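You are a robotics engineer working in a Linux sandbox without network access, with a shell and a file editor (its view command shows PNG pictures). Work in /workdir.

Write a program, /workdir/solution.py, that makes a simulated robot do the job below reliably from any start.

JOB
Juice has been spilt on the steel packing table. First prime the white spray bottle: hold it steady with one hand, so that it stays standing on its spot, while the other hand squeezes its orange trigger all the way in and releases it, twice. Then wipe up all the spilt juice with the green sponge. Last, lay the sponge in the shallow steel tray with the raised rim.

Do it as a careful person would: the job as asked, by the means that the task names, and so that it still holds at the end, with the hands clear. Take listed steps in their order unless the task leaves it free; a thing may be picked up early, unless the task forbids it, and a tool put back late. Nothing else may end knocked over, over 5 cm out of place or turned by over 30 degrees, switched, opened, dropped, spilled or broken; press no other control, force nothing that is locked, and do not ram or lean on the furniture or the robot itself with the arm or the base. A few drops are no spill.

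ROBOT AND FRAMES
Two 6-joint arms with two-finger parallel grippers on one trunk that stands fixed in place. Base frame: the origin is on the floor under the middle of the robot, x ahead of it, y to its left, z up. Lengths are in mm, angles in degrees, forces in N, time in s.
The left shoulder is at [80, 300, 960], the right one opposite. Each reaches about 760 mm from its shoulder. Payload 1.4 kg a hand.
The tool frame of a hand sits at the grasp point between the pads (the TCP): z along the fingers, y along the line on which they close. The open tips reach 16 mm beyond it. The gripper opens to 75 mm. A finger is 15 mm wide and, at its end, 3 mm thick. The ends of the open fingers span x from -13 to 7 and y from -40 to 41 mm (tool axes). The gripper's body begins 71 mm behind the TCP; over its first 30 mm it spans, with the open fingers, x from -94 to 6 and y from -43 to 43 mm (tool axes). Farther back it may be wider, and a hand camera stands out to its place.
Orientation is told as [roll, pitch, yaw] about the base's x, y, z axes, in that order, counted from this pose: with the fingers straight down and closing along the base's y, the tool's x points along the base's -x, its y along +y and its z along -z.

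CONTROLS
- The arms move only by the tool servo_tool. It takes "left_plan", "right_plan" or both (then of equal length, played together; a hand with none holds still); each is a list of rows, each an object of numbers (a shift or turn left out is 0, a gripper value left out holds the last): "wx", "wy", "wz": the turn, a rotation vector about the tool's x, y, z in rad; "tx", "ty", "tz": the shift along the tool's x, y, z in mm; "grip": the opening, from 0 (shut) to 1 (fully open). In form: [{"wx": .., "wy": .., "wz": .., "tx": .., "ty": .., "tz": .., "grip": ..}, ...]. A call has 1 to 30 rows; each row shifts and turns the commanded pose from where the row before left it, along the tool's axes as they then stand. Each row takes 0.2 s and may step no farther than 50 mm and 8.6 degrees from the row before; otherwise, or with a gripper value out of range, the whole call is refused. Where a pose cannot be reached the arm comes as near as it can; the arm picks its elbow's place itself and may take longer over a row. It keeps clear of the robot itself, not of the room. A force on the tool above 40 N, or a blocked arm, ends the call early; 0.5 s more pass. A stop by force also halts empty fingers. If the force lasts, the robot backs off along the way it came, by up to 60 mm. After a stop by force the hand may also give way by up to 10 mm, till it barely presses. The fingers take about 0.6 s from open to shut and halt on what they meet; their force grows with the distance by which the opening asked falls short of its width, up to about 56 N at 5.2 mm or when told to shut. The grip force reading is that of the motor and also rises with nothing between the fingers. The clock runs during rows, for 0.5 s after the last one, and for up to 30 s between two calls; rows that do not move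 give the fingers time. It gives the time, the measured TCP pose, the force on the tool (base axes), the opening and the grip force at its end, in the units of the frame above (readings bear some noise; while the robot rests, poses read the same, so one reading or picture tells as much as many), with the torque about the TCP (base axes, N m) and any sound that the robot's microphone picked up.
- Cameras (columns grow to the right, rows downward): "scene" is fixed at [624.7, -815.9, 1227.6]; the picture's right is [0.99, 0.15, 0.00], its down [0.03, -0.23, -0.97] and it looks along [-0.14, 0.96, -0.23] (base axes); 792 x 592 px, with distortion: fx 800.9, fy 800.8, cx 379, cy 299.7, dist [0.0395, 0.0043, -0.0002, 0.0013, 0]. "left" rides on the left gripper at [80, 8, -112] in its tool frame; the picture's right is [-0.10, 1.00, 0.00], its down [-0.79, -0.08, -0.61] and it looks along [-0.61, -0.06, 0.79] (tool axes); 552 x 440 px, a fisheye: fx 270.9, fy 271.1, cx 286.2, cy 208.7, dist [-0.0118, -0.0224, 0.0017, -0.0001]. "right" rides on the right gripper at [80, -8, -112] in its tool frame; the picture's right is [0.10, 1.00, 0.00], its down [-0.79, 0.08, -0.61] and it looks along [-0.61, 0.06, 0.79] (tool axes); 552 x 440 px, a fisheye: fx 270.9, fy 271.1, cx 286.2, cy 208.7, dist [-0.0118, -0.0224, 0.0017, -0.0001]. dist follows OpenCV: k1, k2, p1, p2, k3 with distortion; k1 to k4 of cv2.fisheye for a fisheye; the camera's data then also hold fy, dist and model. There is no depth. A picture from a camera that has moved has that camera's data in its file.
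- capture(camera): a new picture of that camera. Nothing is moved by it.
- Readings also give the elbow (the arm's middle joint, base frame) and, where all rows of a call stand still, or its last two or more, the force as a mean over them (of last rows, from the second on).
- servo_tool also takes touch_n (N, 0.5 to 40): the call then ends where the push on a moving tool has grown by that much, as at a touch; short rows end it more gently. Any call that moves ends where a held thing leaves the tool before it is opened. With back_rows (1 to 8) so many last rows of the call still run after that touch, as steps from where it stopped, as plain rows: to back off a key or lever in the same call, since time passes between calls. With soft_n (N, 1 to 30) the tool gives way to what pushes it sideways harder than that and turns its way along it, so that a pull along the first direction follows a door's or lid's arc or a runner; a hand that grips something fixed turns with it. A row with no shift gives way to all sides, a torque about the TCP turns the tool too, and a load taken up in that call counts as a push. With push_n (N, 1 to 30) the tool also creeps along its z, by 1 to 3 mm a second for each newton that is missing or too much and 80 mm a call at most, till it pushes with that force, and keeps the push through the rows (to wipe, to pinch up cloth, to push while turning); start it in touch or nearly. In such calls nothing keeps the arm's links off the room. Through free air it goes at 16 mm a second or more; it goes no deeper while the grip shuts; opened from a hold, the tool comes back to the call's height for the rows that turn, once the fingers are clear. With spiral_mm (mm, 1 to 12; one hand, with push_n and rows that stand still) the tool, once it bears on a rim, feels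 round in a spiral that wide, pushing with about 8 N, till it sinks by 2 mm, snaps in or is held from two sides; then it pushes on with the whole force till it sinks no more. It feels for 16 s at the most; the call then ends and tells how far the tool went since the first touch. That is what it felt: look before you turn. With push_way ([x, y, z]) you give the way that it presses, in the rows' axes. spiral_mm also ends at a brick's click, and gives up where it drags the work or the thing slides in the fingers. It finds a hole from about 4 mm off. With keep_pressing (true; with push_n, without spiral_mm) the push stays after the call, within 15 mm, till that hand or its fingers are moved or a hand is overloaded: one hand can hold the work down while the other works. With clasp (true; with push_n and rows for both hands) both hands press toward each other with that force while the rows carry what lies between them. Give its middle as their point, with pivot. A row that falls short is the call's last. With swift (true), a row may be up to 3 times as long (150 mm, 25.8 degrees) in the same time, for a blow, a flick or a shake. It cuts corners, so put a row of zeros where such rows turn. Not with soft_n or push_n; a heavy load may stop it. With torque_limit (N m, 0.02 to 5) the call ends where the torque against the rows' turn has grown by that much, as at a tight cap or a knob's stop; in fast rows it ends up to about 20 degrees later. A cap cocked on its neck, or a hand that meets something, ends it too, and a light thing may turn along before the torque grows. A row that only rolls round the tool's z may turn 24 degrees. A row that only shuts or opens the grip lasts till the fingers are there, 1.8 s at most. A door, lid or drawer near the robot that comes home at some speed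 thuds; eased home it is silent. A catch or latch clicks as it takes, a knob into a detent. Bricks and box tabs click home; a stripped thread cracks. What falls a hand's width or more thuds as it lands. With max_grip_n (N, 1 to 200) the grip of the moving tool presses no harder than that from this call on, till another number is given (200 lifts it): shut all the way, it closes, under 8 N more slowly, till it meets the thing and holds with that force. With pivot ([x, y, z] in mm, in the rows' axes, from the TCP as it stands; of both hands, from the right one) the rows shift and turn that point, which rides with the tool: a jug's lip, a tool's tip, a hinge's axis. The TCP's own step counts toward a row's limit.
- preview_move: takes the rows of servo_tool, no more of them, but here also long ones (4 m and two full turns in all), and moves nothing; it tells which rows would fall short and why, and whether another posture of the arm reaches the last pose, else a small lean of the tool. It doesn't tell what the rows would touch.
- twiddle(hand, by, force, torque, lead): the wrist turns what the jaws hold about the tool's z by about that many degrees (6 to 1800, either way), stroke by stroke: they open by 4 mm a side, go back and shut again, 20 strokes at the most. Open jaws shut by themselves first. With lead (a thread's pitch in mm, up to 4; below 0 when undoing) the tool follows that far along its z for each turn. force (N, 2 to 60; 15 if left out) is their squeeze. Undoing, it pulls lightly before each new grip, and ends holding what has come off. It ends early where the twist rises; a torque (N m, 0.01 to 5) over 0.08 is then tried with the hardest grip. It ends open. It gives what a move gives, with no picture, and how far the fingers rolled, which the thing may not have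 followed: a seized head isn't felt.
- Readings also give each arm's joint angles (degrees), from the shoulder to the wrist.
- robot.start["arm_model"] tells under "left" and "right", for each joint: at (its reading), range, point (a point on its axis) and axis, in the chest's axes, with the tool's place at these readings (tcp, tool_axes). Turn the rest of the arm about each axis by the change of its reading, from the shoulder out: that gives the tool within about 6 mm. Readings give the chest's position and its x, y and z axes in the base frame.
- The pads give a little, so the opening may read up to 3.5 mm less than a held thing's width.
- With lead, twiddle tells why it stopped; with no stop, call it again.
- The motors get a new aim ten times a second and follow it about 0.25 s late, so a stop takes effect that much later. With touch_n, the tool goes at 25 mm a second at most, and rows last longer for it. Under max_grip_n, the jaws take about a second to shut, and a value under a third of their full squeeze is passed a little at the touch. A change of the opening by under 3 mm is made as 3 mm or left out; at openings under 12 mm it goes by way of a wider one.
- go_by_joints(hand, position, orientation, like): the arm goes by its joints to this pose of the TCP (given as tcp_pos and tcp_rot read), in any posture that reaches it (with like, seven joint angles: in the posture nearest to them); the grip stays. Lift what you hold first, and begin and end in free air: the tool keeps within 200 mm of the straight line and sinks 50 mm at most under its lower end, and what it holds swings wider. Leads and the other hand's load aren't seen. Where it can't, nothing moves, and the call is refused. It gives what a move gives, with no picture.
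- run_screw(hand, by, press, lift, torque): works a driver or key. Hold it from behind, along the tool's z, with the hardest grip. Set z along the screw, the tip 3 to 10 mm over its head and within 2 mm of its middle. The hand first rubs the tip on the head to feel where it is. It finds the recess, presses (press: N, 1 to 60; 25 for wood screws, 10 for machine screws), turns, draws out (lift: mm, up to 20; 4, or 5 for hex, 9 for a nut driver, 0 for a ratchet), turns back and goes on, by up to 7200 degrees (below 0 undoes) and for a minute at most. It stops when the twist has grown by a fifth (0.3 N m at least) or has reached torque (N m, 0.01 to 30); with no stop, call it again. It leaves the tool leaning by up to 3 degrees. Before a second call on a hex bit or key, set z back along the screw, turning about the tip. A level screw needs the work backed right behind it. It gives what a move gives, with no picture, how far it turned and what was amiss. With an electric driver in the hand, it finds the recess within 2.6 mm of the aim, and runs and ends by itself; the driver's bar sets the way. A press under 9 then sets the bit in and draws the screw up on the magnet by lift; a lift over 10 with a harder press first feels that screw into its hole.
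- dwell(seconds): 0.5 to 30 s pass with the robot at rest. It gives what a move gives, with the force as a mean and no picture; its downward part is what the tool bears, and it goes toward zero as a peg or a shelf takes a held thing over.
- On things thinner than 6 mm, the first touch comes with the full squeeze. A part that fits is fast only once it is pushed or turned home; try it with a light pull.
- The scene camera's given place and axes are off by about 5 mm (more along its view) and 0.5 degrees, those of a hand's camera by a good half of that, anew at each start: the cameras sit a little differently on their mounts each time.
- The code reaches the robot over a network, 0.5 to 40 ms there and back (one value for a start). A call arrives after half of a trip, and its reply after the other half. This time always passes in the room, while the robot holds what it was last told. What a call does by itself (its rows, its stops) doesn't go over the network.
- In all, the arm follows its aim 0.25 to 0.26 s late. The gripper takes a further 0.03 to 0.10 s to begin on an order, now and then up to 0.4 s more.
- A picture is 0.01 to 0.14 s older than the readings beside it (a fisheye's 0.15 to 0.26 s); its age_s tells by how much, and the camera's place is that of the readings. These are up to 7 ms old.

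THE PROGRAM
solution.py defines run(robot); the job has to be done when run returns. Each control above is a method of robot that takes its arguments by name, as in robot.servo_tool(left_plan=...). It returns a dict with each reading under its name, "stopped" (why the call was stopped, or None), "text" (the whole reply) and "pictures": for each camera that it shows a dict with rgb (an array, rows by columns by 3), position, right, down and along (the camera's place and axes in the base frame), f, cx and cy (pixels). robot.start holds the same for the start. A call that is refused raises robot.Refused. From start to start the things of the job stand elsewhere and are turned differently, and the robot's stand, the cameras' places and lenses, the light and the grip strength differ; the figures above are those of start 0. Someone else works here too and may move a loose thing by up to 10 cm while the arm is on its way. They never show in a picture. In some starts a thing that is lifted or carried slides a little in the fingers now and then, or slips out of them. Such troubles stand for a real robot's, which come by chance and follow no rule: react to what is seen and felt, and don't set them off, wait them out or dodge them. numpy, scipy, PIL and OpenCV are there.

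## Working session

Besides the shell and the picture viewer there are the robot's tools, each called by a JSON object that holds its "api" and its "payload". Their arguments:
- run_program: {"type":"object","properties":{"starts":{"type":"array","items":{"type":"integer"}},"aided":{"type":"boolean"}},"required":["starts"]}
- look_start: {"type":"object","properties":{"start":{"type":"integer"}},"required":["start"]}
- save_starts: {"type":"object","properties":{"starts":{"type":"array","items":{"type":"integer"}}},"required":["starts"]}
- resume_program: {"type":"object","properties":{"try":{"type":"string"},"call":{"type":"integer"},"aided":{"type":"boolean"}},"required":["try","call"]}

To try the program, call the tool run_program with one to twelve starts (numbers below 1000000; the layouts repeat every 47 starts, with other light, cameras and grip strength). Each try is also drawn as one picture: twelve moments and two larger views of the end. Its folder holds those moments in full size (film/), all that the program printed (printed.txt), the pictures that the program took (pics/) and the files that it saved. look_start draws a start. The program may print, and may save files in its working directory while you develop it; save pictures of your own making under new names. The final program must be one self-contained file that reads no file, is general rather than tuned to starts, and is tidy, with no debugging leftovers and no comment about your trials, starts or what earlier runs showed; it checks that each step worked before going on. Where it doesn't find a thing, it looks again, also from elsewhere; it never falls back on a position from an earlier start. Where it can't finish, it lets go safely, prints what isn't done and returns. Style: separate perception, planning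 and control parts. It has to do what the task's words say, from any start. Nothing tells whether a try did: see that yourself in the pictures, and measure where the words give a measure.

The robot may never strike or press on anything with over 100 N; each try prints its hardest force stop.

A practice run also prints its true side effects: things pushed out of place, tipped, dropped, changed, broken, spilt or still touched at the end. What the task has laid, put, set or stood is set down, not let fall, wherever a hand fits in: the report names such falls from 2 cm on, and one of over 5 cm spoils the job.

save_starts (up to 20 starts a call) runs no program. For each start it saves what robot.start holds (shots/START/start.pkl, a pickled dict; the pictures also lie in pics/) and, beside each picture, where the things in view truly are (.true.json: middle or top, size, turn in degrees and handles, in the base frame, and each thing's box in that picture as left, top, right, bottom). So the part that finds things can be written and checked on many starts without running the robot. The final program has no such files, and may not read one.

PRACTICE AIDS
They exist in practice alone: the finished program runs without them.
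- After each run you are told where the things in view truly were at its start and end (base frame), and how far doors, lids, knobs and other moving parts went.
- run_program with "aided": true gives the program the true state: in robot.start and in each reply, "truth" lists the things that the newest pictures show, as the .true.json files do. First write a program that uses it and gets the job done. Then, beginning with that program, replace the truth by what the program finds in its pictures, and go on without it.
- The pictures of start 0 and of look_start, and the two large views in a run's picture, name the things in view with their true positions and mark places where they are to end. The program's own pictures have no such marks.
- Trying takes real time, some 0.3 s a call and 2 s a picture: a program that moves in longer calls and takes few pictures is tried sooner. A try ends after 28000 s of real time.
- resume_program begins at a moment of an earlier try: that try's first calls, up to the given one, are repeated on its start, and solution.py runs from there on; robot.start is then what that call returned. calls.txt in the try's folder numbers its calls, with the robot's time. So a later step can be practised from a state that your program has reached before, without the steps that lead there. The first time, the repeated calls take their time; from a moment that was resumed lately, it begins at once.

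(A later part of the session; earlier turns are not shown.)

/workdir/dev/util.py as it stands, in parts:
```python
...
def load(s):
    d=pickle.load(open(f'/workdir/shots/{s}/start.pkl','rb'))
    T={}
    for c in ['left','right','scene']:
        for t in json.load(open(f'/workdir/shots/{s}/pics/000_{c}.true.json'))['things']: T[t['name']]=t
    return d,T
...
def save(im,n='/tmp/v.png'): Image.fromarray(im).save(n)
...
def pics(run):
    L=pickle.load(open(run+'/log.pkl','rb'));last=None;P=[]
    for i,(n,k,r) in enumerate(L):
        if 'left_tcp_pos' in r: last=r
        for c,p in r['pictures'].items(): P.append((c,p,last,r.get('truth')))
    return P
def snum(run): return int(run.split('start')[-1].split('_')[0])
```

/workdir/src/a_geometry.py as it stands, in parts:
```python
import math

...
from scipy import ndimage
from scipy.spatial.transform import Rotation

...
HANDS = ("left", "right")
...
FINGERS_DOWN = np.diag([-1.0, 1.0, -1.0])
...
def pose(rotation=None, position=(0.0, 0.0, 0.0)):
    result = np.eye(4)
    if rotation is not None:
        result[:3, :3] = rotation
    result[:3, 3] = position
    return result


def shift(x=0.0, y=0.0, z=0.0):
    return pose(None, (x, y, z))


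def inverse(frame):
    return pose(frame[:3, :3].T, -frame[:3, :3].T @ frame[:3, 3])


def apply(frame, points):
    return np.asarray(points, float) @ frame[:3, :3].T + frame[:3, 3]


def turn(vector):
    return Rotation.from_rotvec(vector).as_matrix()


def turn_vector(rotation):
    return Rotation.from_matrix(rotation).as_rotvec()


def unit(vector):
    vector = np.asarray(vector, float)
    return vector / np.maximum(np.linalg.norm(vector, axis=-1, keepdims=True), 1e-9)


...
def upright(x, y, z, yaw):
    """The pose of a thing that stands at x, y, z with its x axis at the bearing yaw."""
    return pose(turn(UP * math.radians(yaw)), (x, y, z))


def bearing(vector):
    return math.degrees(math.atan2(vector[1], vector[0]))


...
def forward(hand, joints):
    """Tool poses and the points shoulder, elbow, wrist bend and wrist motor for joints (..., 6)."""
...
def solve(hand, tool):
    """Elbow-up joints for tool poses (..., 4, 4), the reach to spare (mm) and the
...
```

View /tmp/v.png

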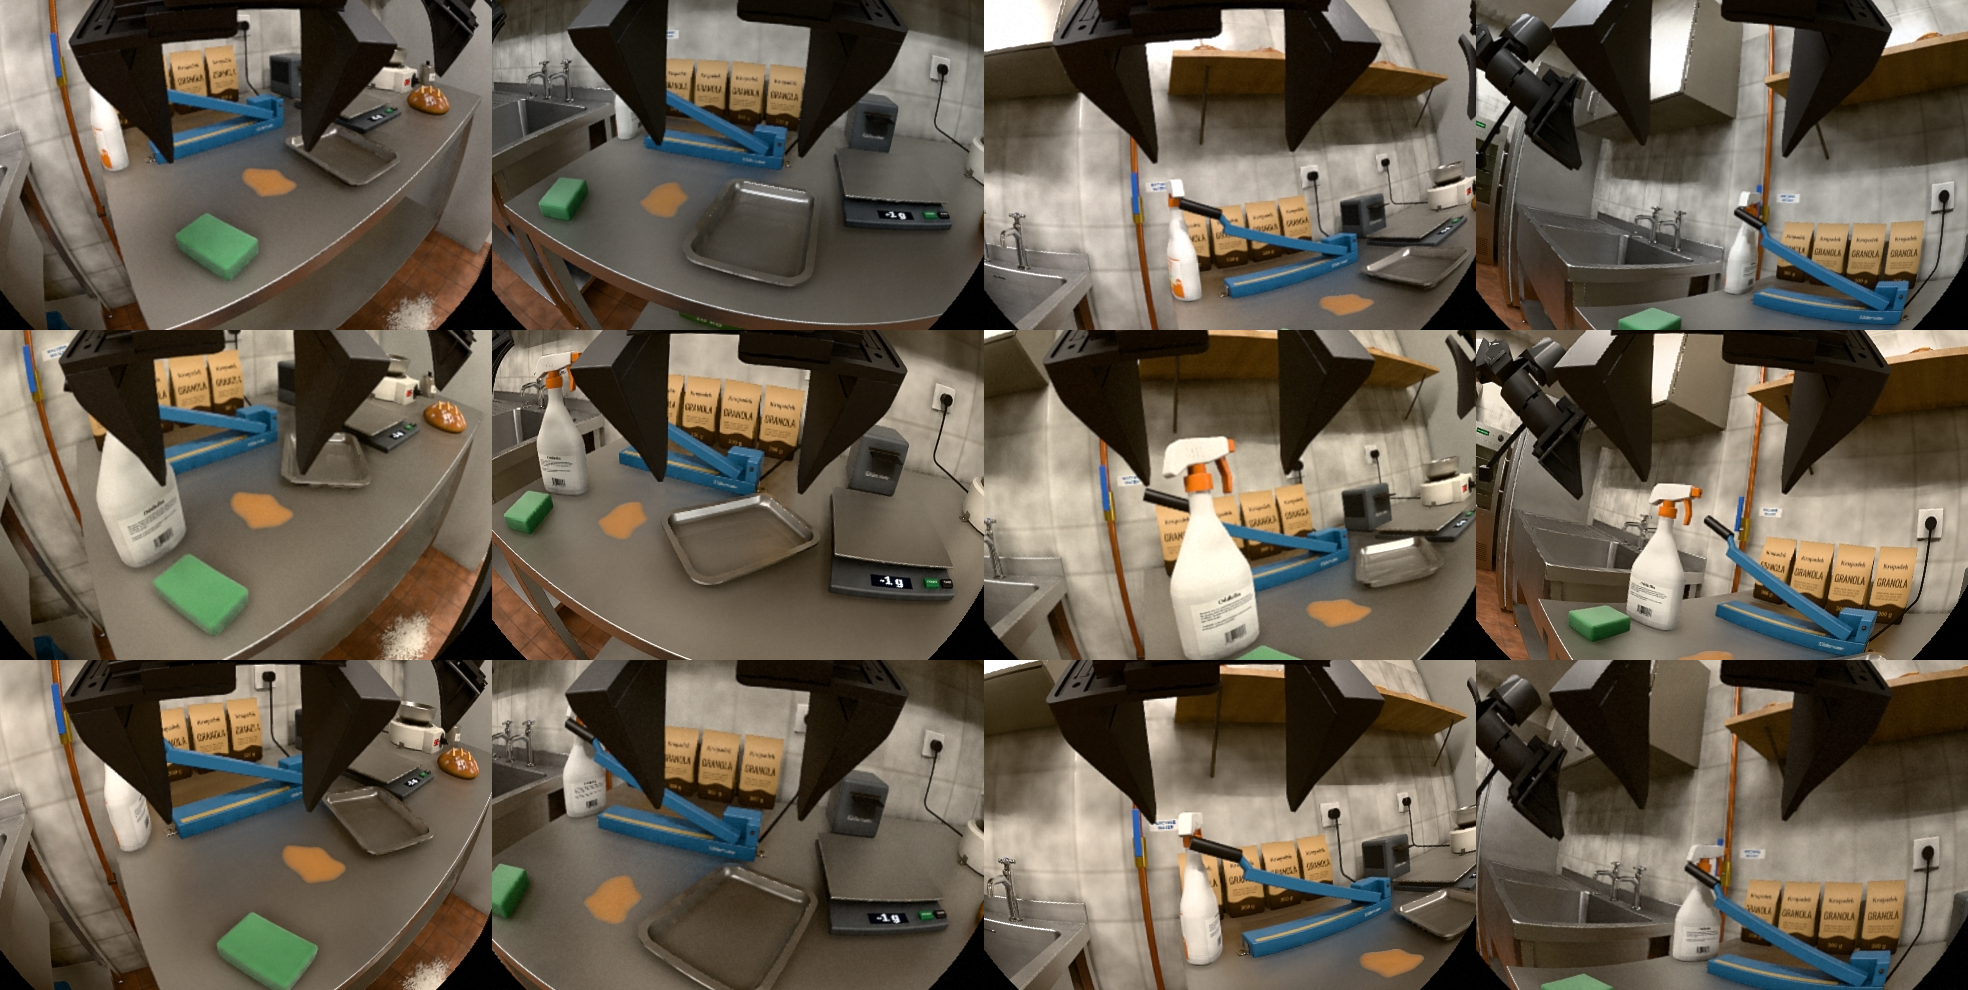

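```bash
cd /workdir/src; sed -i 's/^import math$/import math\nfrom functools import lru_cache/; s/^from scipy.spatial.transform import Rotation/from scipy.spatial import ConvexHull\nfrom scipy.spatial.distance import cdist\nfrom scipy.spatial.transform import Rotation/' a_geometry.py
cat > b_shapes.py <<'E'

# =============================================================================
# SHAPES: the things and the hand, each in its own frame
# =============================================================================

TABLE_Z = 900.0

# The bottle's x axis points along its nozzle. Rows: height, half width, half thickness.
BOTTLE_PROFILE = np.array([(0, 48, 24), (6, 54, 29), (98, 54, 29), (110, 51, 27.8), (140, 34.5, 22),
                           (172, 17, 15.2), (182, 14, 14), (205, 14, 14)], float)
BOTTLE_SQUARENESS = 2.5
NECK_RADIUS, COLLAR_RADIUS = 14.0, 17.0
TRIGGER_PIVOT = np.array([34.5, 0.0, 248.0])
TRIGGER_TRAVEL = 20.0
SPONGE_SIZE = np.array([86.0, 56.0, 30.0])
TRAY_SIZE = np.array([212.0, 162.0, 22.0])


class Part:
    """A convex piece of one colour."""

    def __init__(self, colour, corners):
        hull = ConvexHull(np.asarray(corners, float))
        self.colour = colour
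        self.corners = hull.points[hull.vertices]
        self.faces = np.unique(hull.equations.round(5), axis=0)

    def moved(self, frame):
        return Part(self.colour, apply(frame, self.corners))

    def entry(self, origin, rays):
        """Where rays from origin enter the piece, in ray lengths; infinite if they miss it."""
        rate = rays @ self.faces[:, :3].T
        length = -(self.faces[:, :3] @ origin + self.faces[:, 3]) / np.where(np.abs(rate) < 1e-9, 1e-9, rate)
        near = np.where(rate <= -1e-9, length, -np.inf).max(1)
        far = np.where(rate > -1e-9, length, np.inf).min(1)
        return np.where((near < far) & (far > 0), near, np.inf)


def oval(z, half_x, half_y, squareness=2.0, count=32):
    angle = np.linspace(0, 2 * math.pi, count, endpoint=False)
    cos, sin = np.cos(angle), np.sin(angle)
    radius = (np.abs(cos) ** squareness + np.abs(sin) ** squareness) ** (-1 / squareness)
    return np.column_stack([half_x * radius * cos, half_y * radius * sin, np.full(count, float(z))])


def bottle_section(z, count=32):
    half_x, half_y = (np.interp(z, BOTTLE_PROFILE[:, 0], BOTTLE_PROFILE[:, i]) for i in (1, 2))
    return oval(z, half_x, half_y, np.interp(z, (100, 180), (BOTTLE_SQUARENESS, 2.0)), count)


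def drum(colour, radius, low, high):
    return Part(colour, np.vstack([oval(z, radius, radius) for z in (low, high)]))


def slab(colour, side_view, half_width):
    return Part(colour, [(x, y, z) for x, z in side_view for y in (-half_width, half_width)])


def block(colour, low, high):
    return Part(colour, [(x, y, z) for x in (low[0], high[0]) for y in (low[1], high[1]) for z in (low[2], high[2])])


BOTTLE_FIXED = [
    Part("white", np.vstack([bottle_section(z) for z in BOTTLE_PROFILE[:6, 0]])),
    drum("white", NECK_RADIUS, 170, 205),
    drum("orange", COLLAR_RADIUS, 205, 225),
    drum("orange", 11.5, 225, 238),
    slab("white", [(-25, 236), (44, 246), (44, 268), (40, 270), (-24, 267), (-31, 262)], 13),
    slab("white", [(-25, 236), (-31, 262), (-42, 230), (-37, 224)], 13),
    block("orange", (44, -8, 251), (59, 8, 267)),
]
TRIGGER = [slab("orange", [(32, 244), (41, 245), (48.5, 220), (40, 220)], 7.5),
           slab("orange", [(40, 220), (48.5, 220), (46, 199), (39, 199)], 7.5)]
BOTTLE = BOTTLE_FIXED + TRIGGER

SPONGE = [block("green", -SPONGE_SIZE * (0.5, 0.5, 0), SPONGE_SIZE * (0.5, 0.5, 1))]

# The bag sealer beside the bottle; its x axis runs from the hinge to the raised handle.
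SEALER = [
    block("blue", (-205, -52, 0), (115, 15, 30)),
    block("blue", (-205, -50, 30), (-135, -12, 70)),
    block("blue", (-205, -12, 30), (-185, 13, 70)),
    slab("blue", [(-166, 30), (108, 141), (101, 159), (-173, 48)], 11),
    slab("dark", [(113, 174), (192, 206), (184, 226), (105, 194)], 10),
]


def finger(side, opening):
    """A finger in the tool frame: a fin with its straight edge toward the camera."""
    corners = [(4, 0, 16), (-6, 0, 16), (4, 2, 16), (-6, 2, 16), (11, 0, -55), (11, 22, -55), (-54, 0, -55)]
    return Part("dark", [(x, side * (opening / 2 + y), z) for x, y, z in corners])


@lru_cache(maxsize=None)
def finger_balls(opening):
    """Balls (x, y, z, radius) that fill both fingers, in the tool frame."""
    balls = []
    for side in (-1, 1):
        for z, edge, fin in [(13, 4, -8), (5, 6, -13), (-6, 7, -20), (-18, 9, -29), (-32, 11, -40),
                             (-45, 12, -58), (-59, 13, -92)]:
            radius = max(2.5, 1.5 + 0.155 * (16 - z))
            count = max(2, math.ceil((edge - fin - 2 * radius) / max(1.5 * radius, 7)) + 1)
            balls += [(x, side * (opening / 2 + radius), z, radius)
                      for x in np.linspace(edge - radius, fin + radius, count)]
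    return np.array(balls)


PALM_BALLS = np.array([(x, y, -78, 12) for x in np.linspace(-84, -4, 5) for y in np.linspace(-33, 33, 4)]
                      + [(-44, 0, z, 31) for z in (-105, -130, -155, -175)] + [(-82, 0, -98, 18)]
                      + [(x, 0, -122, 8) for x in (0, 20, 40, 60)] + [(88, 0, -121, 21)], float)
FINGER_BALLS = len(finger_balls(0))


def arm_balls(hand, joints, opening):
    """Centres (..., n, 3) and radii (n) of balls that fill fingers, palm, camera, wrist and forearm."""
    tool, points = forward(hand, joints)
    local = np.vstack([finger_balls(round(opening)), PALM_BALLS])
    centres = np.einsum("...ij,kj->...ki", tool[..., :3, :3], local[:, :3]) + tool[..., None, :3, 3]
    elbow, bend, motor = points[..., 1:2, :], points[..., 2:3, :], points[..., 3:4, :]
    forearm = bend + (elbow - bend) * np.linspace(0, 1, 6)[:, None]
    return np.concatenate([centres, motor, forearm], -2), np.r_[local[:, 3], 42, 40, 36, 36, 36, 36, 45]

E
cat > c_vision.py <<'E'

# =============================================================================
# PERCEPTION
# =============================================================================

class View:
    """One picture, its lens, the best known pose of its camera and what the robot hides in it."""

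    def __init__(self, picture, doubt=(6.0, 0.6)):
        self.rgb = np.asarray(picture["rgb"])[..., :3]
        self.size = np.array(self.rgb.shape[1::-1])
        self.focal = np.array([picture["f"], picture.get("fy", picture["f"])], float)
        self.centre = np.array([picture["cx"], picture["cy"]], float)
        self.fisheye = picture.get("model") == "fisheye"
        self.lens = np.r_[np.asarray(picture.get("dist", ()), float), np.zeros(5)][:5]
        axes = np.column_stack([picture["right"], picture["down"], picture["along"]])
        self.frame = pose(Rotation.from_matrix(axes).as_matrix(), picture["position"])
        self.doubt = doubt
        self.hidden = np.zeros(self.rgb.shape[:2], np.uint8)
        if self.fisheye:
            rows, columns = np.indices(self.hidden.shape)
            self.hidden[np.hypot(columns - self.centre[0], rows - self.centre[1]) > 1.03 * self.focal[0]] = 1
        self.colours = colour_maps(self.rgb)

    @property
    def eye(self):
        return self.frame[:3, 3]

    def project(self, points):
        local = (np.asarray(points, float) - self.eye) @ self.frame[:3, :3]
        k = self.lens
        if self.fisheye:
            radius = np.hypot(local[..., 0], local[..., 1]) + 1e-9
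            angle = np.minimum(np.arctan2(radius, local[..., 2]), 1.6)
            square = angle * angle
            bent = angle * (1 + square * (k[0] + square * (k[1] + square * (k[2] + square * k[3]))))
            flat = local[..., :2] * (bent / radius)[..., None]
        else:
            x, y = np.moveaxis(np.clip(local[..., :2] / np.maximum(local[..., 2:], 1e-3), -2, 2), -1, 0)
            square = x * x + y * y
            gain = 1 + square * (k[0] + square * (k[1] + square * k[4]))
            flat = np.stack([x * gain + 2 * k[2] * x * y + k[3] * (square + 2 * x * x),
                             y * gain + 2 * k[3] * x * y + k[2] * (square + 2 * y * y)], -1)
        return flat * self.focal + self.centre

    def rays(self, pixels):
        flat = ((np.asarray(pixels, float) - self.centre) / self.focal).reshape(-1, 1, 2)
        if self.fisheye:
            flat = cv2.fisheye.undistortPoints(flat, np.eye(3), self.lens[:4])
        else:
            flat = cv2.undistortPoints(flat, np.eye(3), self.lens)
        return unit(np.column_stack([flat[:, 0], np.ones(len(flat))])) @ self.frame[:3, :3].T

    def on_level(self, pixels, z):
        """Where the pixels' rays meet the level plane at z; far away for rays that do not descend."""
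        rays = self.rays(pixels)
        return self.eye + rays * ((z - self.eye[2]) / np.minimum(rays[:, 2], -1e-4))[:, None]

    def shows(self, pixels):
        return sample(self.hidden, pixels, cv2.INTER_NEAREST, outside=1) == 0

    def hide(self, centres, radii):
        """Marks the balls' images as hidden."""
        offsets = centres - self.eye
        distance = np.linalg.norm(offsets, axis=1)
        ahead = (offsets @ self.frame[:3, 2] > 0.3 * distance) & (distance > radii + 40)
        if not ahead.any():
            return
        first = unit(np.cross(offsets[ahead], self.frame[:3, 0]))
        second = unit(np.cross(offsets[ahead], first))
        ring = oval(0, 1, 1, count=12)
        rims = ring[:, 0, None] * first[:, None] + ring[:, 1, None] * second[:, None]
        for rim in self.project(centres[ahead, None] + radii[ahead, None, None] * rims):
            cv2.fillPoly(self.hidden, [rim.round().astype(np.int32)], 1)


def sample(image, pixels, how=cv2.INTER_LINEAR, outside=None):
    """The image's values at pixels (..., 2)."""
    pixels = np.asarray(pixels, np.float32)
    if pixels.size == 0:
        return np.zeros(pixels.shape[:-1] + image.shape[2:], image.dtype)
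    grid = np.ascontiguousarray(pixels.reshape((-1,) + pixels.shape[-2:]))
    border = cv2.BORDER_REPLICATE if outside is None else cv2.BORDER_CONSTANT
    values = cv2.remap(image, grid, None, how, borderMode=border, borderValue=outside or 0)
    return values.reshape(pixels.shape[:-1] + image.shape[2:])


def colour_maps(rgb):
    """How much each pixel has of each named colour, with the camera's cast taken out."""
    image = cv2.GaussianBlur(rgb.astype(np.float32), (0, 0), 0.7)
    top, bottom = image.max(2), image.min(2)
    grey = (top > 50) & (top < 240) & (top - bottom < 0.3 * top)
    if grey.sum() > 500:
        shares = image[grey] / image[grey].mean(1, keepdims=True)
        image /= np.median(shares, axis=0)
    red, green, blue = np.moveaxis(image, -1, 0)
    light = image.mean(2)
    return {"orange": (2 * red - 1.5 * green - 0.5 * blue) / (red + 60),
            "juice": (red - blue) / (red + 20),
            "green": (2 * green - 1.4 * red - 0.6 * blue) / (green + 30) - np.maximum(blue - green, 0) / 15,
            "blue": (blue - red) / (blue + 30) - np.maximum(green - blue, 0) / 40,
            "white": np.log(blue + 40),
            "dark": -0.6 * np.log(image.max(2) + 40),
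            "light": np.log(light + 20)}


# ----- the room's straight edges tell how a camera is truly turned -----

def straight_edges(view):
    """Straight edges in a picture, as the rays through their two ends."""
    focal = view.focal[0] * (0.9 if view.fisheye else 1.0)
    half = (view.size * (0.75 if view.fisheye else 0.5)).astype(int)
    x, y = np.meshgrid(np.arange(-half[0], half[0]), np.arange(-half[1], half[1]))
    pixels = view.project(apply(view.frame, np.dstack([x, y, np.full(x.shape, focal)])))
    grey = cv2.createCLAHE(2.0, (4, 4)).apply(cv2.cvtColor(np.ascontiguousarray(view.rgb), cv2.COLOR_RGB2GRAY))
    found = cv2.createLineSegmentDetector().detect(sample(grey, pixels))[0]
    if found is None:
        return np.zeros((0, 2, 3))
    ends = found.reshape(-1, 2, 2) - half
    ends = unit(np.dstack([ends, np.full(ends.shape[:2], focal)])) @ view.frame[:3, :3].T
    along = ends[:, :1] + np.linspace(0.05, 0.95, 7)[:, None] * (ends[:, 1:] - ends[:, :1])
    seen = view.shows(view.project(view.eye + along)).mean(1) > 0.7
    return ends[seen & (np.linalg.norm(ends[:, 0] - ends[:, 1], axis=1) * view.focal[0] > 12)]


def square_up(view, room, doubt):
    """The turn (a rotation vector) that lines the picture's edges up with the room's axes, and its
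    information matrix. doubt is how far off the camera may be about each axis, in degrees."""
    ends = straight_edges(view)
    if len(ends) < 8:
        return np.zeros(3), np.zeros((3, 3))
    length = np.linalg.norm(ends[:, 0] - ends[:, 1], axis=1) * view.focal[0]
    normal, middle = unit(np.cross(ends[:, 0], ends[:, 1])), unit(ends.sum(1))
    noise = np.hypot(0.003, 0.45 / length)[:, None]
    prior = np.diag(1 / np.radians(np.broadcast_to(doubt, 3)) ** 2)

    def misfit(axes):
        lever = np.sqrt(np.maximum(1 - (middle @ axes) ** 2, 0.05))
        return normal @ axes / lever, lever

    steps = [np.radians(np.linspace(-2, 2, 15) * d) for d in np.broadcast_to(doubt, 3)]
    tries = np.stack(np.meshgrid(*steps), -1).reshape(-1, 3)
    error = np.abs(misfit(turn(-tries) @ room)[0]).min(-1)
    support = np.exp(-0.5 * error ** 2 / (noise[:, 0] ** 2 + 0.012 ** 2)) @ np.sqrt(length / 30)
    vector = tries[np.argmax(support - 0.5 * (tries @ prior * tries).sum(1))]
    information = np.zeros((3, 3))
    for slack in (0.012, 0.008, 0.005, 0.003, 0.0, 0.0, 0.0):
        axes = turn(-vector) @ room
        error, lever = misfit(axes)
        weight = np.exp(-0.5 * error ** 2 / (4 * noise ** 2 + slack ** 2)) / noise ** 2
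        weight *= np.abs(error) <= np.abs(error).min(1, keepdims=True)
        slope = np.cross(normal[:, None], axes.T[None]) / lever[..., None]
        information = np.einsum("ea,eai,eaj->ij", weight, slope, slope)
        pull = np.einsum("ea,eai->i", weight * error, slope) + prior @ vector
        vector = vector - np.linalg.solve(information + prior, pull)
    return vector, information


# ----- fitting a shape's outline to the pictures -----

def outline(parts, eye, spacing, screens=()):
    """Points on the visible outlines of the parts as seen from eye, the outward direction at each
    and the index of its part. Screens are further parts that may hide them."""
    points, outward, owner = [], [], []
    for index, part in enumerate(parts):
        sight = unit(part.corners.mean(0) - eye)
        first = unit(np.cross(sight, (0.1, 0.2, 1.0)))
        rays = part.corners - eye
        flat = rays @ np.column_stack([first, np.cross(sight, first)]) / np.maximum(rays @ sight, 1.0)[:, None]
        ring = part.corners[cv2.convexHull(flat.astype(np.float32) * 1000, returnPoints=False)[:, 0]]
        edges = np.roll(ring, -1, 0) - ring
        normals = np.cross(edges, unit(ring - eye))
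        ends = np.r_[0, np.cumsum(np.linalg.norm(normals, axis=1))]
        marks = np.arange(spacing / 2, ends[-1], spacing)
        edge = np.searchsorted(ends, marks) - 1
        points.append(ring[edge] + edges[edge] * ((marks - ends[edge]) / np.diff(ends)[edge])[:, None])
        side = np.sign(((points[-1] - part.corners.mean(0)) * normals[edge]).sum(1))
        outward.append(unit(normals[edge]) * side[:, None])
        owner.append(np.full(len(marks), index))
    points, outward, owner = np.vstack(points), np.vstack(outward), np.concatenate(owner)
    colours = np.array([part.colour for part in parts])[owner]
    keep = np.ones(len(points), bool)
    for index, part in enumerate(parts):
        covered = part.entry(eye, points - outward - eye) < 0.995
        merged = np.isfinite(part.entry(eye, points + 1.5 * outward - eye)) & (
            (colours == part.colour) | (colours == "white"))
        keep &= (owner == index) | ~(covered | merged)
    for screen, frame in screens:
        origin = apply(frame, eye)
        keep &= screen.entry(origin, apply(frame, points) - origin) > 1
    return points[keep], outward[keep], owner[keep]


def nearest_edges(view, pixels, normals, colours, reach):
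    """For each outline point, how far along its normal its colour ends, and how sharply."""
    steps = np.arange(-reach - 1, reach + 1.01, 0.5)
    lines = pixels[:, None] + steps[:, None] * normals[:, None]
    profile = np.zeros(lines.shape[:2], np.float32)
    for colour in set(colours):
        profile[colours == colour] = sample(view.colours[colour], lines[colours == colour])
    drop = (profile[:, :-4] - profile[:, 4:]) * view.shows(lines[:, 2:-2])
    steps = steps[2:-2]
    peak = (drop[:, 1:-1] >= drop[:, :-2]) & (drop[:, 1:-1] > drop[:, 2:])
    merit = np.where(peak, np.minimum(drop[:, 1:-1], 0.3) * np.exp(-0.8 * (steps[1:-1] / reach) ** 2), 0)
    row, best = np.arange(len(drop)), merit.argmax(1) + 1
    before, at, after = drop[row, best - 1], drop[row, best], drop[row, best + 1]
    offset = steps[best] + np.clip(0.25 * (before - after) / np.minimum(before - 2 * at + after, -1e-6), -0.5, 0.5)
    return offset, np.where(merit.max(1) > 0, at, 0)


class Sighting:
    """A shape fitted to pictures: its pose, the pose that each picture alone gives it, and for each
    picture how many outline points it shows of each part and how many of them lie on an edge."""

    def __init__(self, frame, seen_as, shown, matched):
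        self.frame, self.seen_as = frame, seen_as
        self.shown, self.matched = np.array(shown), np.array(matched)

    def share(self, parts=slice(None), least=8):
        return self.matched[:, parts].sum() / max(self.shown[:, parts].sum(), least)


def fit(views, parts, guess, doubt=(30, 30, 0.1, 0.01, 0.01, 25), reaches=(8, 6, 4, 3, 2, 2), screens=()):
    """Lays a shape's outline on the edges of the pictures. doubt is how far the guess may be off
    along and about the base's axes (mm, degrees); each camera may be off by its own doubt."""
    names = sorted({part.colour for part in parts})
    part_colours = np.array([part.colour for part in parts])
    width = 6 + len(names)
    spread = np.concatenate([doubt[:3], np.radians(doubt[3:])] + [
        [view.doubt[0]] * 3 + [math.radians(view.doubt[1])] * 3 + [0.4] * len(names) for view in views])
    state = np.zeros(len(spread))

    def frames():
        common = pose(turn(state[3:6]) @ guess[:3, :3], guess[:3, 3] + state[:3])
        own = state[6:].reshape(-1, width)
        return common, [shift(*(view.eye + slip[:3])) @ pose(turn(slip[3:6])) @ shift(*-view.eye) @ common
                        for view, slip in zip(views, own)]

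    shown, matched = [], []
    for reach in reaches:
        slopes, errors, weights, owners = [], [], [], []
        for index, (view, frame) in enumerate(zip(views, frames()[1])):
            eye = apply(inverse(frame), view.eye)
            spacing = np.clip(2.5 * np.linalg.norm(eye - parts[-1].corners[0]) / view.focal[0], 1.5, 5.0)
            points, outward, owner = outline(parts, eye, spacing, [(s, inverse(f) @ frame) for s, f in screens])
            points, outward = apply(frame, points), outward @ frame[:3, :3].T
            seen = view.shows(view.project(points))
            points, outward, owner = points[seen], outward[seen], owner[seen]
            pixels = view.project(points)
            tangent = unit(view.project(points + 0.1 * np.cross(outward, unit(points - view.eye))) - pixels)
            normals = unit(view.project(points + 0.1 * outward) - pixels)
            normals = unit(normals - tangent * (normals * tangent).sum(1, keepdims=True))
            offset, sharpness = nearest_edges(view, pixels, normals, part_colours[owner], reach)
            rate = np.column_stack([((view.project(points + 0.1 * axis) - pixels) * normals).sum(1) * 10
                                    for axis in np.eye(3)])
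            swell = (part_colours[owner][:, None] == np.array(names)).astype(float)
            own = slice(6 + index * width, 6 + (index + 1) * width)
            slope = np.zeros((len(points), len(state)))
            slope[:, :6] = np.hstack([rate, np.cross(points - frame[:3, 3], rate)])
            slope[:, own] = np.hstack([rate, np.cross(points - view.eye, rate), swell])
            slopes.append(slope)
            errors.append(offset - swell @ state[own][6:])
            weights.append(np.clip((sharpness - 0.02) / 0.06, 0, 1))
            owners.append(owner)
        slope, error, weight = np.vstack(slopes), np.concatenate(errors), np.concatenate(weights)
        step = np.zeros(len(state))
        for scale in (reach, 0.5 * reach, 0.3 * reach, 0.3 * reach):
            trust = 0.5 * weight / (1 + ((error - slope @ step) / max(scale, 0.8)) ** 2) ** 2
            step = np.linalg.solve(slope.T * trust @ slope + np.diag(spread ** -2.0),
                                   slope.T @ (trust * error) - state / spread ** 2)
        state += step
        shown = [np.bincount(owner, minlength=len(parts)) for owner in owners]
        matched = [np.bincount(owner, w * (np.abs(e - s @ step) < 1.0), len(parts))
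                   for owner, w, e, s in zip(owners, weights, errors, slopes)]
    return Sighting(*frames(), shown, matched)

E
cat > ../dev/lib.py <<'E'
import sys,glob as _g
for _f in sorted(_g.glob('/workdir/src/[a-z]_*.py')): exec(compile(open(_f).read(),_f,'exec'))
from util import load,pics,snum,save,tile,allstarts,pickle,glob,rect,grid
np.set_printoptions(precision=1,suppress=True,linewidth=200)
def rd(r,h): return pose(Rotation.from_euler('xyz',r[h+'_tcp_rot'],degrees=True).as_matrix()@FINGERS_DOWN,r[h+'_tcp_pos'])
def rq(r,h): return np.radians(np.delete(r[h+'_joint angles'],2))
def mkview(c,p,r):
    v=View(p)
    for h in HANDS:
        C,R=arm_balls(h,rq(r,h),r[h+'_width']);v.hide(C,R+(4 if h==c else 18))
    return v
def truth(s):
    d,T=load(s%47);b=T['spray bottle'];c=T['sponge']['centre'];t=T['shallow steel tray'];a=T['third spray bottle trigger']['axis']
    return dict(bottle=upright(*b['centre'][:2],900,bearing(a)-90)@shift(x=-1.5),sponge=upright(c[0],c[1],900,20),tray=upright(*t['centre'][:2],900,t['yaw']),sealer=upright(c[0]+283,c[1]-107,900,90))
def draw(v,items,sc=3,pad=25,box=None):
    im=cv2.resize(v.rgb,None,fx=sc,fy=sc,interpolation=cv2.INTER_CUBIC);A=[]
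    for parts,F in items:
        P,_,o=outline(parts,apply(inverse(F),v.eye),max(1.2,2*np.linalg.norm(apply(F,parts[-1].corners[0])-v.eye)/v.focal[0]));px=v.project(apply(F,P));px=px[v.shows(px)];A.append(px)
        for x,y in px: cv2.circle(im,(int(round((x+.5)*sc-.5)),int(round((y+.5)*sc-.5))),1,(0,255,255) if parts[0].colour not in('blue','green') else (255,0,255),-1)
    A=np.vstack(A)
    if len(A) and pad is not None:
        lo=np.maximum(A.min(0)-pad,0).astype(int)*sc;hi=(A.max(0)+pad).astype(int)*sc;im=im[lo[1]:hi[1],lo[0]:hi[0]]
    return im[::-1,::-1] if v.fisheye else im
def err(F,G): return np.r_[F[:3,3]-G[:3,3],np.degrees(turn_vector(F[:3,:3]@G[:3,:3].T))]
E
cd ../dev; cat > t1.py <<'E'
from lib import *
import time
def jac(h,q):
    T=forward(h,q)[0];return np.array([err(forward(h,q+1e-4*e)[0],T) for e in np.eye(6)]).T/np.degrees(1e-4)
for run in sorted(glob.glob('../runs/005*'))[:4]:
    P=pics(run)
    for cam in ['scene','left','right']:
      for c,p,r,_ in P:
        if c!=cam: continue
        v=mkview(c,p,r);w,I=square_up(v,np.eye(3),4.)
        sd=np.degrees(np.sqrt(np.diag(np.linalg.inv(I+np.eye(3)))))
        x=''
        if c!='scene':
            q=rq(r,c);J=jac(c,q);x=(np.linalg.solve(J[3:,3:],np.degrees(w)),np.degrees(q).round())
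        print(snum(run),c,np.degrees(w),(sd*100).astype(int),*x)
E
time python3 t1.py
```

```text
1 scene [ 0.1  0.1 -0.1] [9 5 6]
1 scene [ 0.   0.2 -0.1] [7 5 6]
1 left [-0.  -1.1 -0.2] [6 6 7] [-1.1 -0.  -0.2] [ 0. 27. 93. 60. 90. -0.]
1 left [ 0.3 -0.9 -0. ] [ 7 12  7] [-0.7  0.6 -0.3] [26.  4. 72. 74. 90.  0.]
1 left [ 0.4 -1.3 -0.3] [ 7  8 10] [-1.3  0.  -0.9] [ 19. -33. 113.  33.  98.   3.]
1 left [ 0.2 -1.3  0.1] [ 9 17 11] [-1.2  0.1 -0.3] [  6.  19.  99. -28.  90.   0.]
1 right [ 1.3 -3.6  0.6] [ 8 10  8] [-3.6 -1.3 -0.6] [ -0.   8. 119.  54.  90.  -0.]
1 right [ 1.4 -2.7  1.4] [ 7 11  8] [-3.2 -1.  -1.1] [21. -0. 75. 74. 96.  9.]
1 right [ 0.7 -2.9  1.4] [ 8  8 13] [-2.7 -1.  -1.4] [ 32. -26. 110.  29.  84.  -2.]
1 right [-0.  -3.   1.4] [ 8  9 10] [-2.4 -1.4 -1.7] [ 34.  30.  88. -27.  90.  -0.]
12 scene [ 0.3  0.2 -0.6] [8 5 4]
12 scene [-0.2  0.2 -0.2] [7 4 6]
12 left [1.3 2.3 0.1] [7 8 5] [2.4 1.3 0.1] [ 0.  5. 87. 87. 90. -0.]
12 left [2.1 2.1 1. ] [ 7 13  8] [2.8 1.4 0.4] [26.  3. 72. 74. 90.  1.]
12 left [0.8 2.4 0.9] [ 7 10 11] [2.6 0.9 0.3] [ 19. -33. 113.  33.  98.   3.]
12 left [-0.3  3.   0.9] [ 7 13 11] [2.9 0.9 0.8] [  9.  -4. 126. -31.  90.   0.]
12 right [-4.7 -0.9 -1.2] [15 16 10] [-3.5  3.3  1.2] [-36.   1.  91.  88.  90. -36.]
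12 right [-1.5 -4.9 -3.3] [10 14 14] [-3.9  4.4  1.2] [21. -0. 75. 74. 96. 10.]
12 right [ 1.4 -2.7 -4.1] [ 9 10 14] [-3.2  3.9  1.4] [ 32. -26. 110.  29.  83.  -2.]
12 right [ 3.  -1.4 -3.4] [10  9 11] [-3.   3.4  1.5] [ 38.  30.  88. -28.  90.  -0.]
26 scene [ 0.3 -0.1 -0.4] [ 5  7 11]
26 scene [ 0.3 -0.  -0.4] [ 4  6 10]
26 left [ 1.6  4.7 -3.2] [6 7 7] [ 4.7  1.6 -3.2] [-0. 26. 94. 60. 90. -0.]
26 left [ 5.   3.7 -2.1] [ 7 13  7] [ 5.5  1.5 -3.3] [26.  4. 71. 74. 90.  1.]
26 left [ 4.7  4.1 -0.8] [6 9 9] [ 5.   0.5 -3.2] [ 19. -33. 113.  32.  97.   3.]
26 left [3.9 4.7 0.4] [ 8 17 11] [ 5.3  0.4 -2.9] [ 11.   7. 115. -31.  91.   0.]
26 right [-0.9 -2.2 -1.9] [ 9 10  8] [-2.3  0.9  1.9] [-0. 27. 93. 60. 90. -0.]
26 right [ 0.4 -2.2 -2. ] [ 7 10  8] [-2.   1.4  1.5] [21.  0. 75. 74. 96.  9.]
26 right [ 1.3 -0.9 -1.5] [ 8  8 13] [-1.6  1.1  1.1] [ 33. -26. 110.  29.  84.  -2.]
26 right [ 1.4 -0.2 -0.5] [ 9  7 11] [-1.   0.5  1.1] [ 34.  30.  88. -27.  90.  -0.]
29 scene [-0.2 -0.3 -0.3] [9 4 9]
29 scene [-0.3 -0.4 -0.3] [8 4 9]
29 left [0.4 2.  2.3] [7 5 7] [2.  0.4 2.2] [-0. 27. 93. 60. 90. -0.]
29 left [0.8 2.4 2.1] [ 7 13  7] [2.5 0.8 1.9] [26.  4. 71. 74. 90.  1.]
29 left [-0.5  2.5  1.1] [ 7 11 10] [2.5 0.5 1.6] [ 20. -33. 113.  33.  98.   3.]
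29 left [-0.4  3.   0.7] [ 8 14 14] [2.6 0.7 1.7] [ 25.  -6. 128. -31.  90.   0.]
29 right [-0.9 -2.1  0.4] [ 9 10 10] [-2.1  0.9 -0.4] [  0.   8. 118.  54.  90.  -0.]
29 right [-0.2 -2.1 -0.3] [ 9 10 10] [-1.9  1.  -0.3] [21. -1. 75. 74. 96. 10.]
29 right [-0.  -1.9 -0.7] [ 9  8 13] [-1.5  1.1 -0.7] [ 33. -27. 110.  29.  84.  -2.]
29 right [ 0.3 -1.6 -0.5] [10 12 10] [-1.6  0.5 -0.5] [ 30.   0. 126. -36.  90.  -0.]
real	0m9.250s
user	0m12.548s
sys	0m0.773s
```

```bash
cd /workdir/dev; cat >> lib.py <<'E'
def jac(h,q):
    T=forward(h,q)[0];return np.array([err(forward(h,q+1e-4*e)[0],T) for e in np.eye(6)]).T/np.degrees(1e-4)
def calview(c,p,r):
    v=mkview(c,p,r);w,I=square_up(v,np.eye(3),4. if c!='scene' else .6)
    if c=='scene': v.frame=pose(turn(w)@v.frame[:3,:3],v.eye);v.doubt=(6,.2);return v
    q=rq(r,c);T=forward(c,q)[0];M=inverse(T)@v.frame;dq=np.zeros(6)
    for i in range(3):
        e=np.degrees(turn_vector(turn(w)@T[:3,:3]@forward(c,q+dq)[0][:3,:3].T));dq[3:]+=np.radians(np.linalg.solve(jac(c,q+dq)[3:,3:],e))
    v.tool=forward(c,q+dq)[0];v.frame=v.tool@M;v.doubt=(6,.3);v.dq=dq;return v
def fitsz(im,w,h):
    s=min(w/im.shape[1],h/im.shape[0]);return cv2.resize(im,None,fx=s,fy=s,interpolation=cv2.INTER_AREA)
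E
cat > t2.py <<'E'
from lib import *
ims=[]
for run in sorted(glob.glob('../runs/005*')):
    P=pics(run);G=truth(snum(run))
    for i in [5,7,6,8,9]:
        c,p,r,_=P[i];v=calview(c,p,r)
        f=fit([v],BOTTLE,G['bottle'],screens=[(s,G['sealer']) for s in SEALER],reaches=(12,8,6,4,3,2,2))
        g=fit([v],SEALER,G['sealer'],screens=[(s,f.seen_as[0]) for s in BOTTLE])
        print(snum(run),c,err(f.seen_as[0],G['bottle']),'%.2f'%f.share(),err(g.seen_as[0],G['sealer']),'%.2f'%g.share())
        if (snum(run),i) in[(4,7),(29,8),(3,7)]: ims.append(fitsz(draw(v,[(BOTTLE,f.seen_as[0]),(SEALER,g.seen_as[0])],4,8),1000,900))
save(np.hstack([np.pad(i,((0,900-i.shape[0]),(0,0),(0,0))) for i in ims[::2]]))
E
time python3 t2.py
```

```text
1 left [19.9 -4.1  4.  -0.2 -0.1  0.3] 0.63 [18.6 -6.7  4.5 -0.4 -0.1 -2. ] 0.67
1 left [ 6.9 -1.   5.3 -0.1 -0.  -1.7] 0.53 [ 4.4 -4.2 10.7 -0.1 -0.1 -5. ] 0.56
1 right [25.8  4.4 -0.5 -0.  -0.  -0.5] 0.72 [18.4 -3.7  0.7 -0.1 -0.1 -0.1] 0.58
1 right [11.8  0.8 -0.4  0.   0.  -1.8] 0.58 [40.7 15.9  7.7 -0.2 -0.1  3.1] 0.57
1 scene [ 0.4 -2.3 -2.   0.1 -0.1 -1. ] 0.66 [ 3.8 -9.  -3.   0.  -0.1  2. ] 0.34
12 left [ 0.  -3.3  2.8 -0.2 -0.   2.9] 0.67 [-0.4 -6.8  3.2 -0.6 -0.1 -1.8] 0.63
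12 left [-16.2   1.7  -2.4  -0.5   0.1  -0.3] 0.57 [-1.4 -0.7  2.9 -0.2 -0.   0.1] 0.41
12 right [26.4 -5.8 -0.6 -0.  -0.  -1.7] 0.78 [25.2 -8.8  1.   0.  -0.   0.3] 0.51
12 right [  5.    1.8   0.2  -0.   -0.  -16. ] 0.18 [-20.3   1.3   4.    0.1  -0.  -15.4] 0.35
12 scene [ 3.6 21.6  2.2  0.  -0.1 -0.3] 0.77 [  2.6 -24.4   9.8   0.2   0.    0.1] 0.56
26 left [-17.6   5.3  12.3  -0.1  -0.2  -1.5] 0.88 [-7.2 -8.5 10.5 -0.6 -0.2 -2.5] 0.61
26 left [-21.4   8.8   8.2  -0.    0.1   0.9] 0.79 [-28.8   7.7   9.9  -0.2  -0.1  -1. ] 0.62
26 right [11.7  1.7 -2.7 -0.1  0.   2.7] 0.75 [13.7 -8.9 -1.2 -0.1 -0.   0.1] 0.60
26 right [19.1  9.1  2.1  0.   0.  -0.6] 0.68 [34.5 12.8  2.4 -0.1 -0.  -0.9] 0.48
26 scene [ 21.6 -22.1   2.2  -0.   -0.   -2.9] 0.89 [ -1.9 -13.9  12.1  -0.1  -0.1  -1.8] 0.71
29 left [-4.2  1.6  5.6 -0.2  0.  -0.1] 0.76 [ 6.5 -5.   2.5 -0.3 -0.  -2.5] 0.63
29 left [-9.1 -0.1  2.6 -0.2  0.1 -1.1] 0.63 [10.5 -7.4 12.6 -0.1 -0.3 -6.6] 0.58
29 right [14.8  1.4 -1.1 -0.3 -0.1 -0.5] 0.84 [16.5 -2.5 -0.6 -0.  -0.   1. ] 0.48
29 right [15.5  2.3  2.5 -0.   0.  -4.9] 0.66 [36.7 -0.7 -0.2 -0.1  0.   6.9] 0.47
29 scene [-5.3 16.8 -2.3 -0.1  0.  -0.4] 0.59 [ -1.2 -16.    3.1   0.1  -0.   -0.3] 0.51
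3 left [-7.4 -7.2  0.5  0.   0.   2. ] 0.77 [-4.5 -7.7  1.  -0.3 -0.  -0.8] 0.65
3 left [-6.4 -9.2  0.9  0.   0.   2.4] 0.71 [ 4.9 -5.6  7.3  0.2 -0.2 -7.4] 0.67
3 right [15.7  3.8  0.  -0.  -0.  -0.3] 0.63 [10.9 -2.   2.4  0.  -0.1  0.1] 0.62
3 right [ 5.1 -4.9 -3.6  0.1  0.1  0.9] 0.65 [-18.   -5.2   6.4  -0.4  -0.1  -7.9] 0.67
3 scene [-2.5  9.6  0.4  0.   0.   1.3] 0.65 [ 0.5 -7.5 -1.1 -0.  -0.   0.5] 0.55
4 left [-19.6   2.   11.   -0.   -0.   -1.3] 0.74 [-14.4   0.6  11.3  -0.2  -0.2  -0.4] 0.62
4 left [-22.4   2.   14.5   0.   -0.1  -1.2] 0.75 [11.9 -6.3  7.   0.  -0.1  4.4] 0.27
4 right [4.6 1.2 1.5 0.  0.  0.5] 0.77 [ 10.3 -11.8  -0.   -0.1  -0.1  -0.3] 0.54
4 right [ 4.3  7.6  7.3  0.3  0.4 -0.6] 0.66 [34.8 20.4 12.1  0.  -0.2  0.4] 0.53
4 scene [-1.4  9.5 -0.  -0.   0.2 -0.1] 0.62 [  3.3 -12.9   3.3   0.1  -0.    1.6] 0.41
real	0m13.310s
user	0m15.664s
sys	0m0.964s
```

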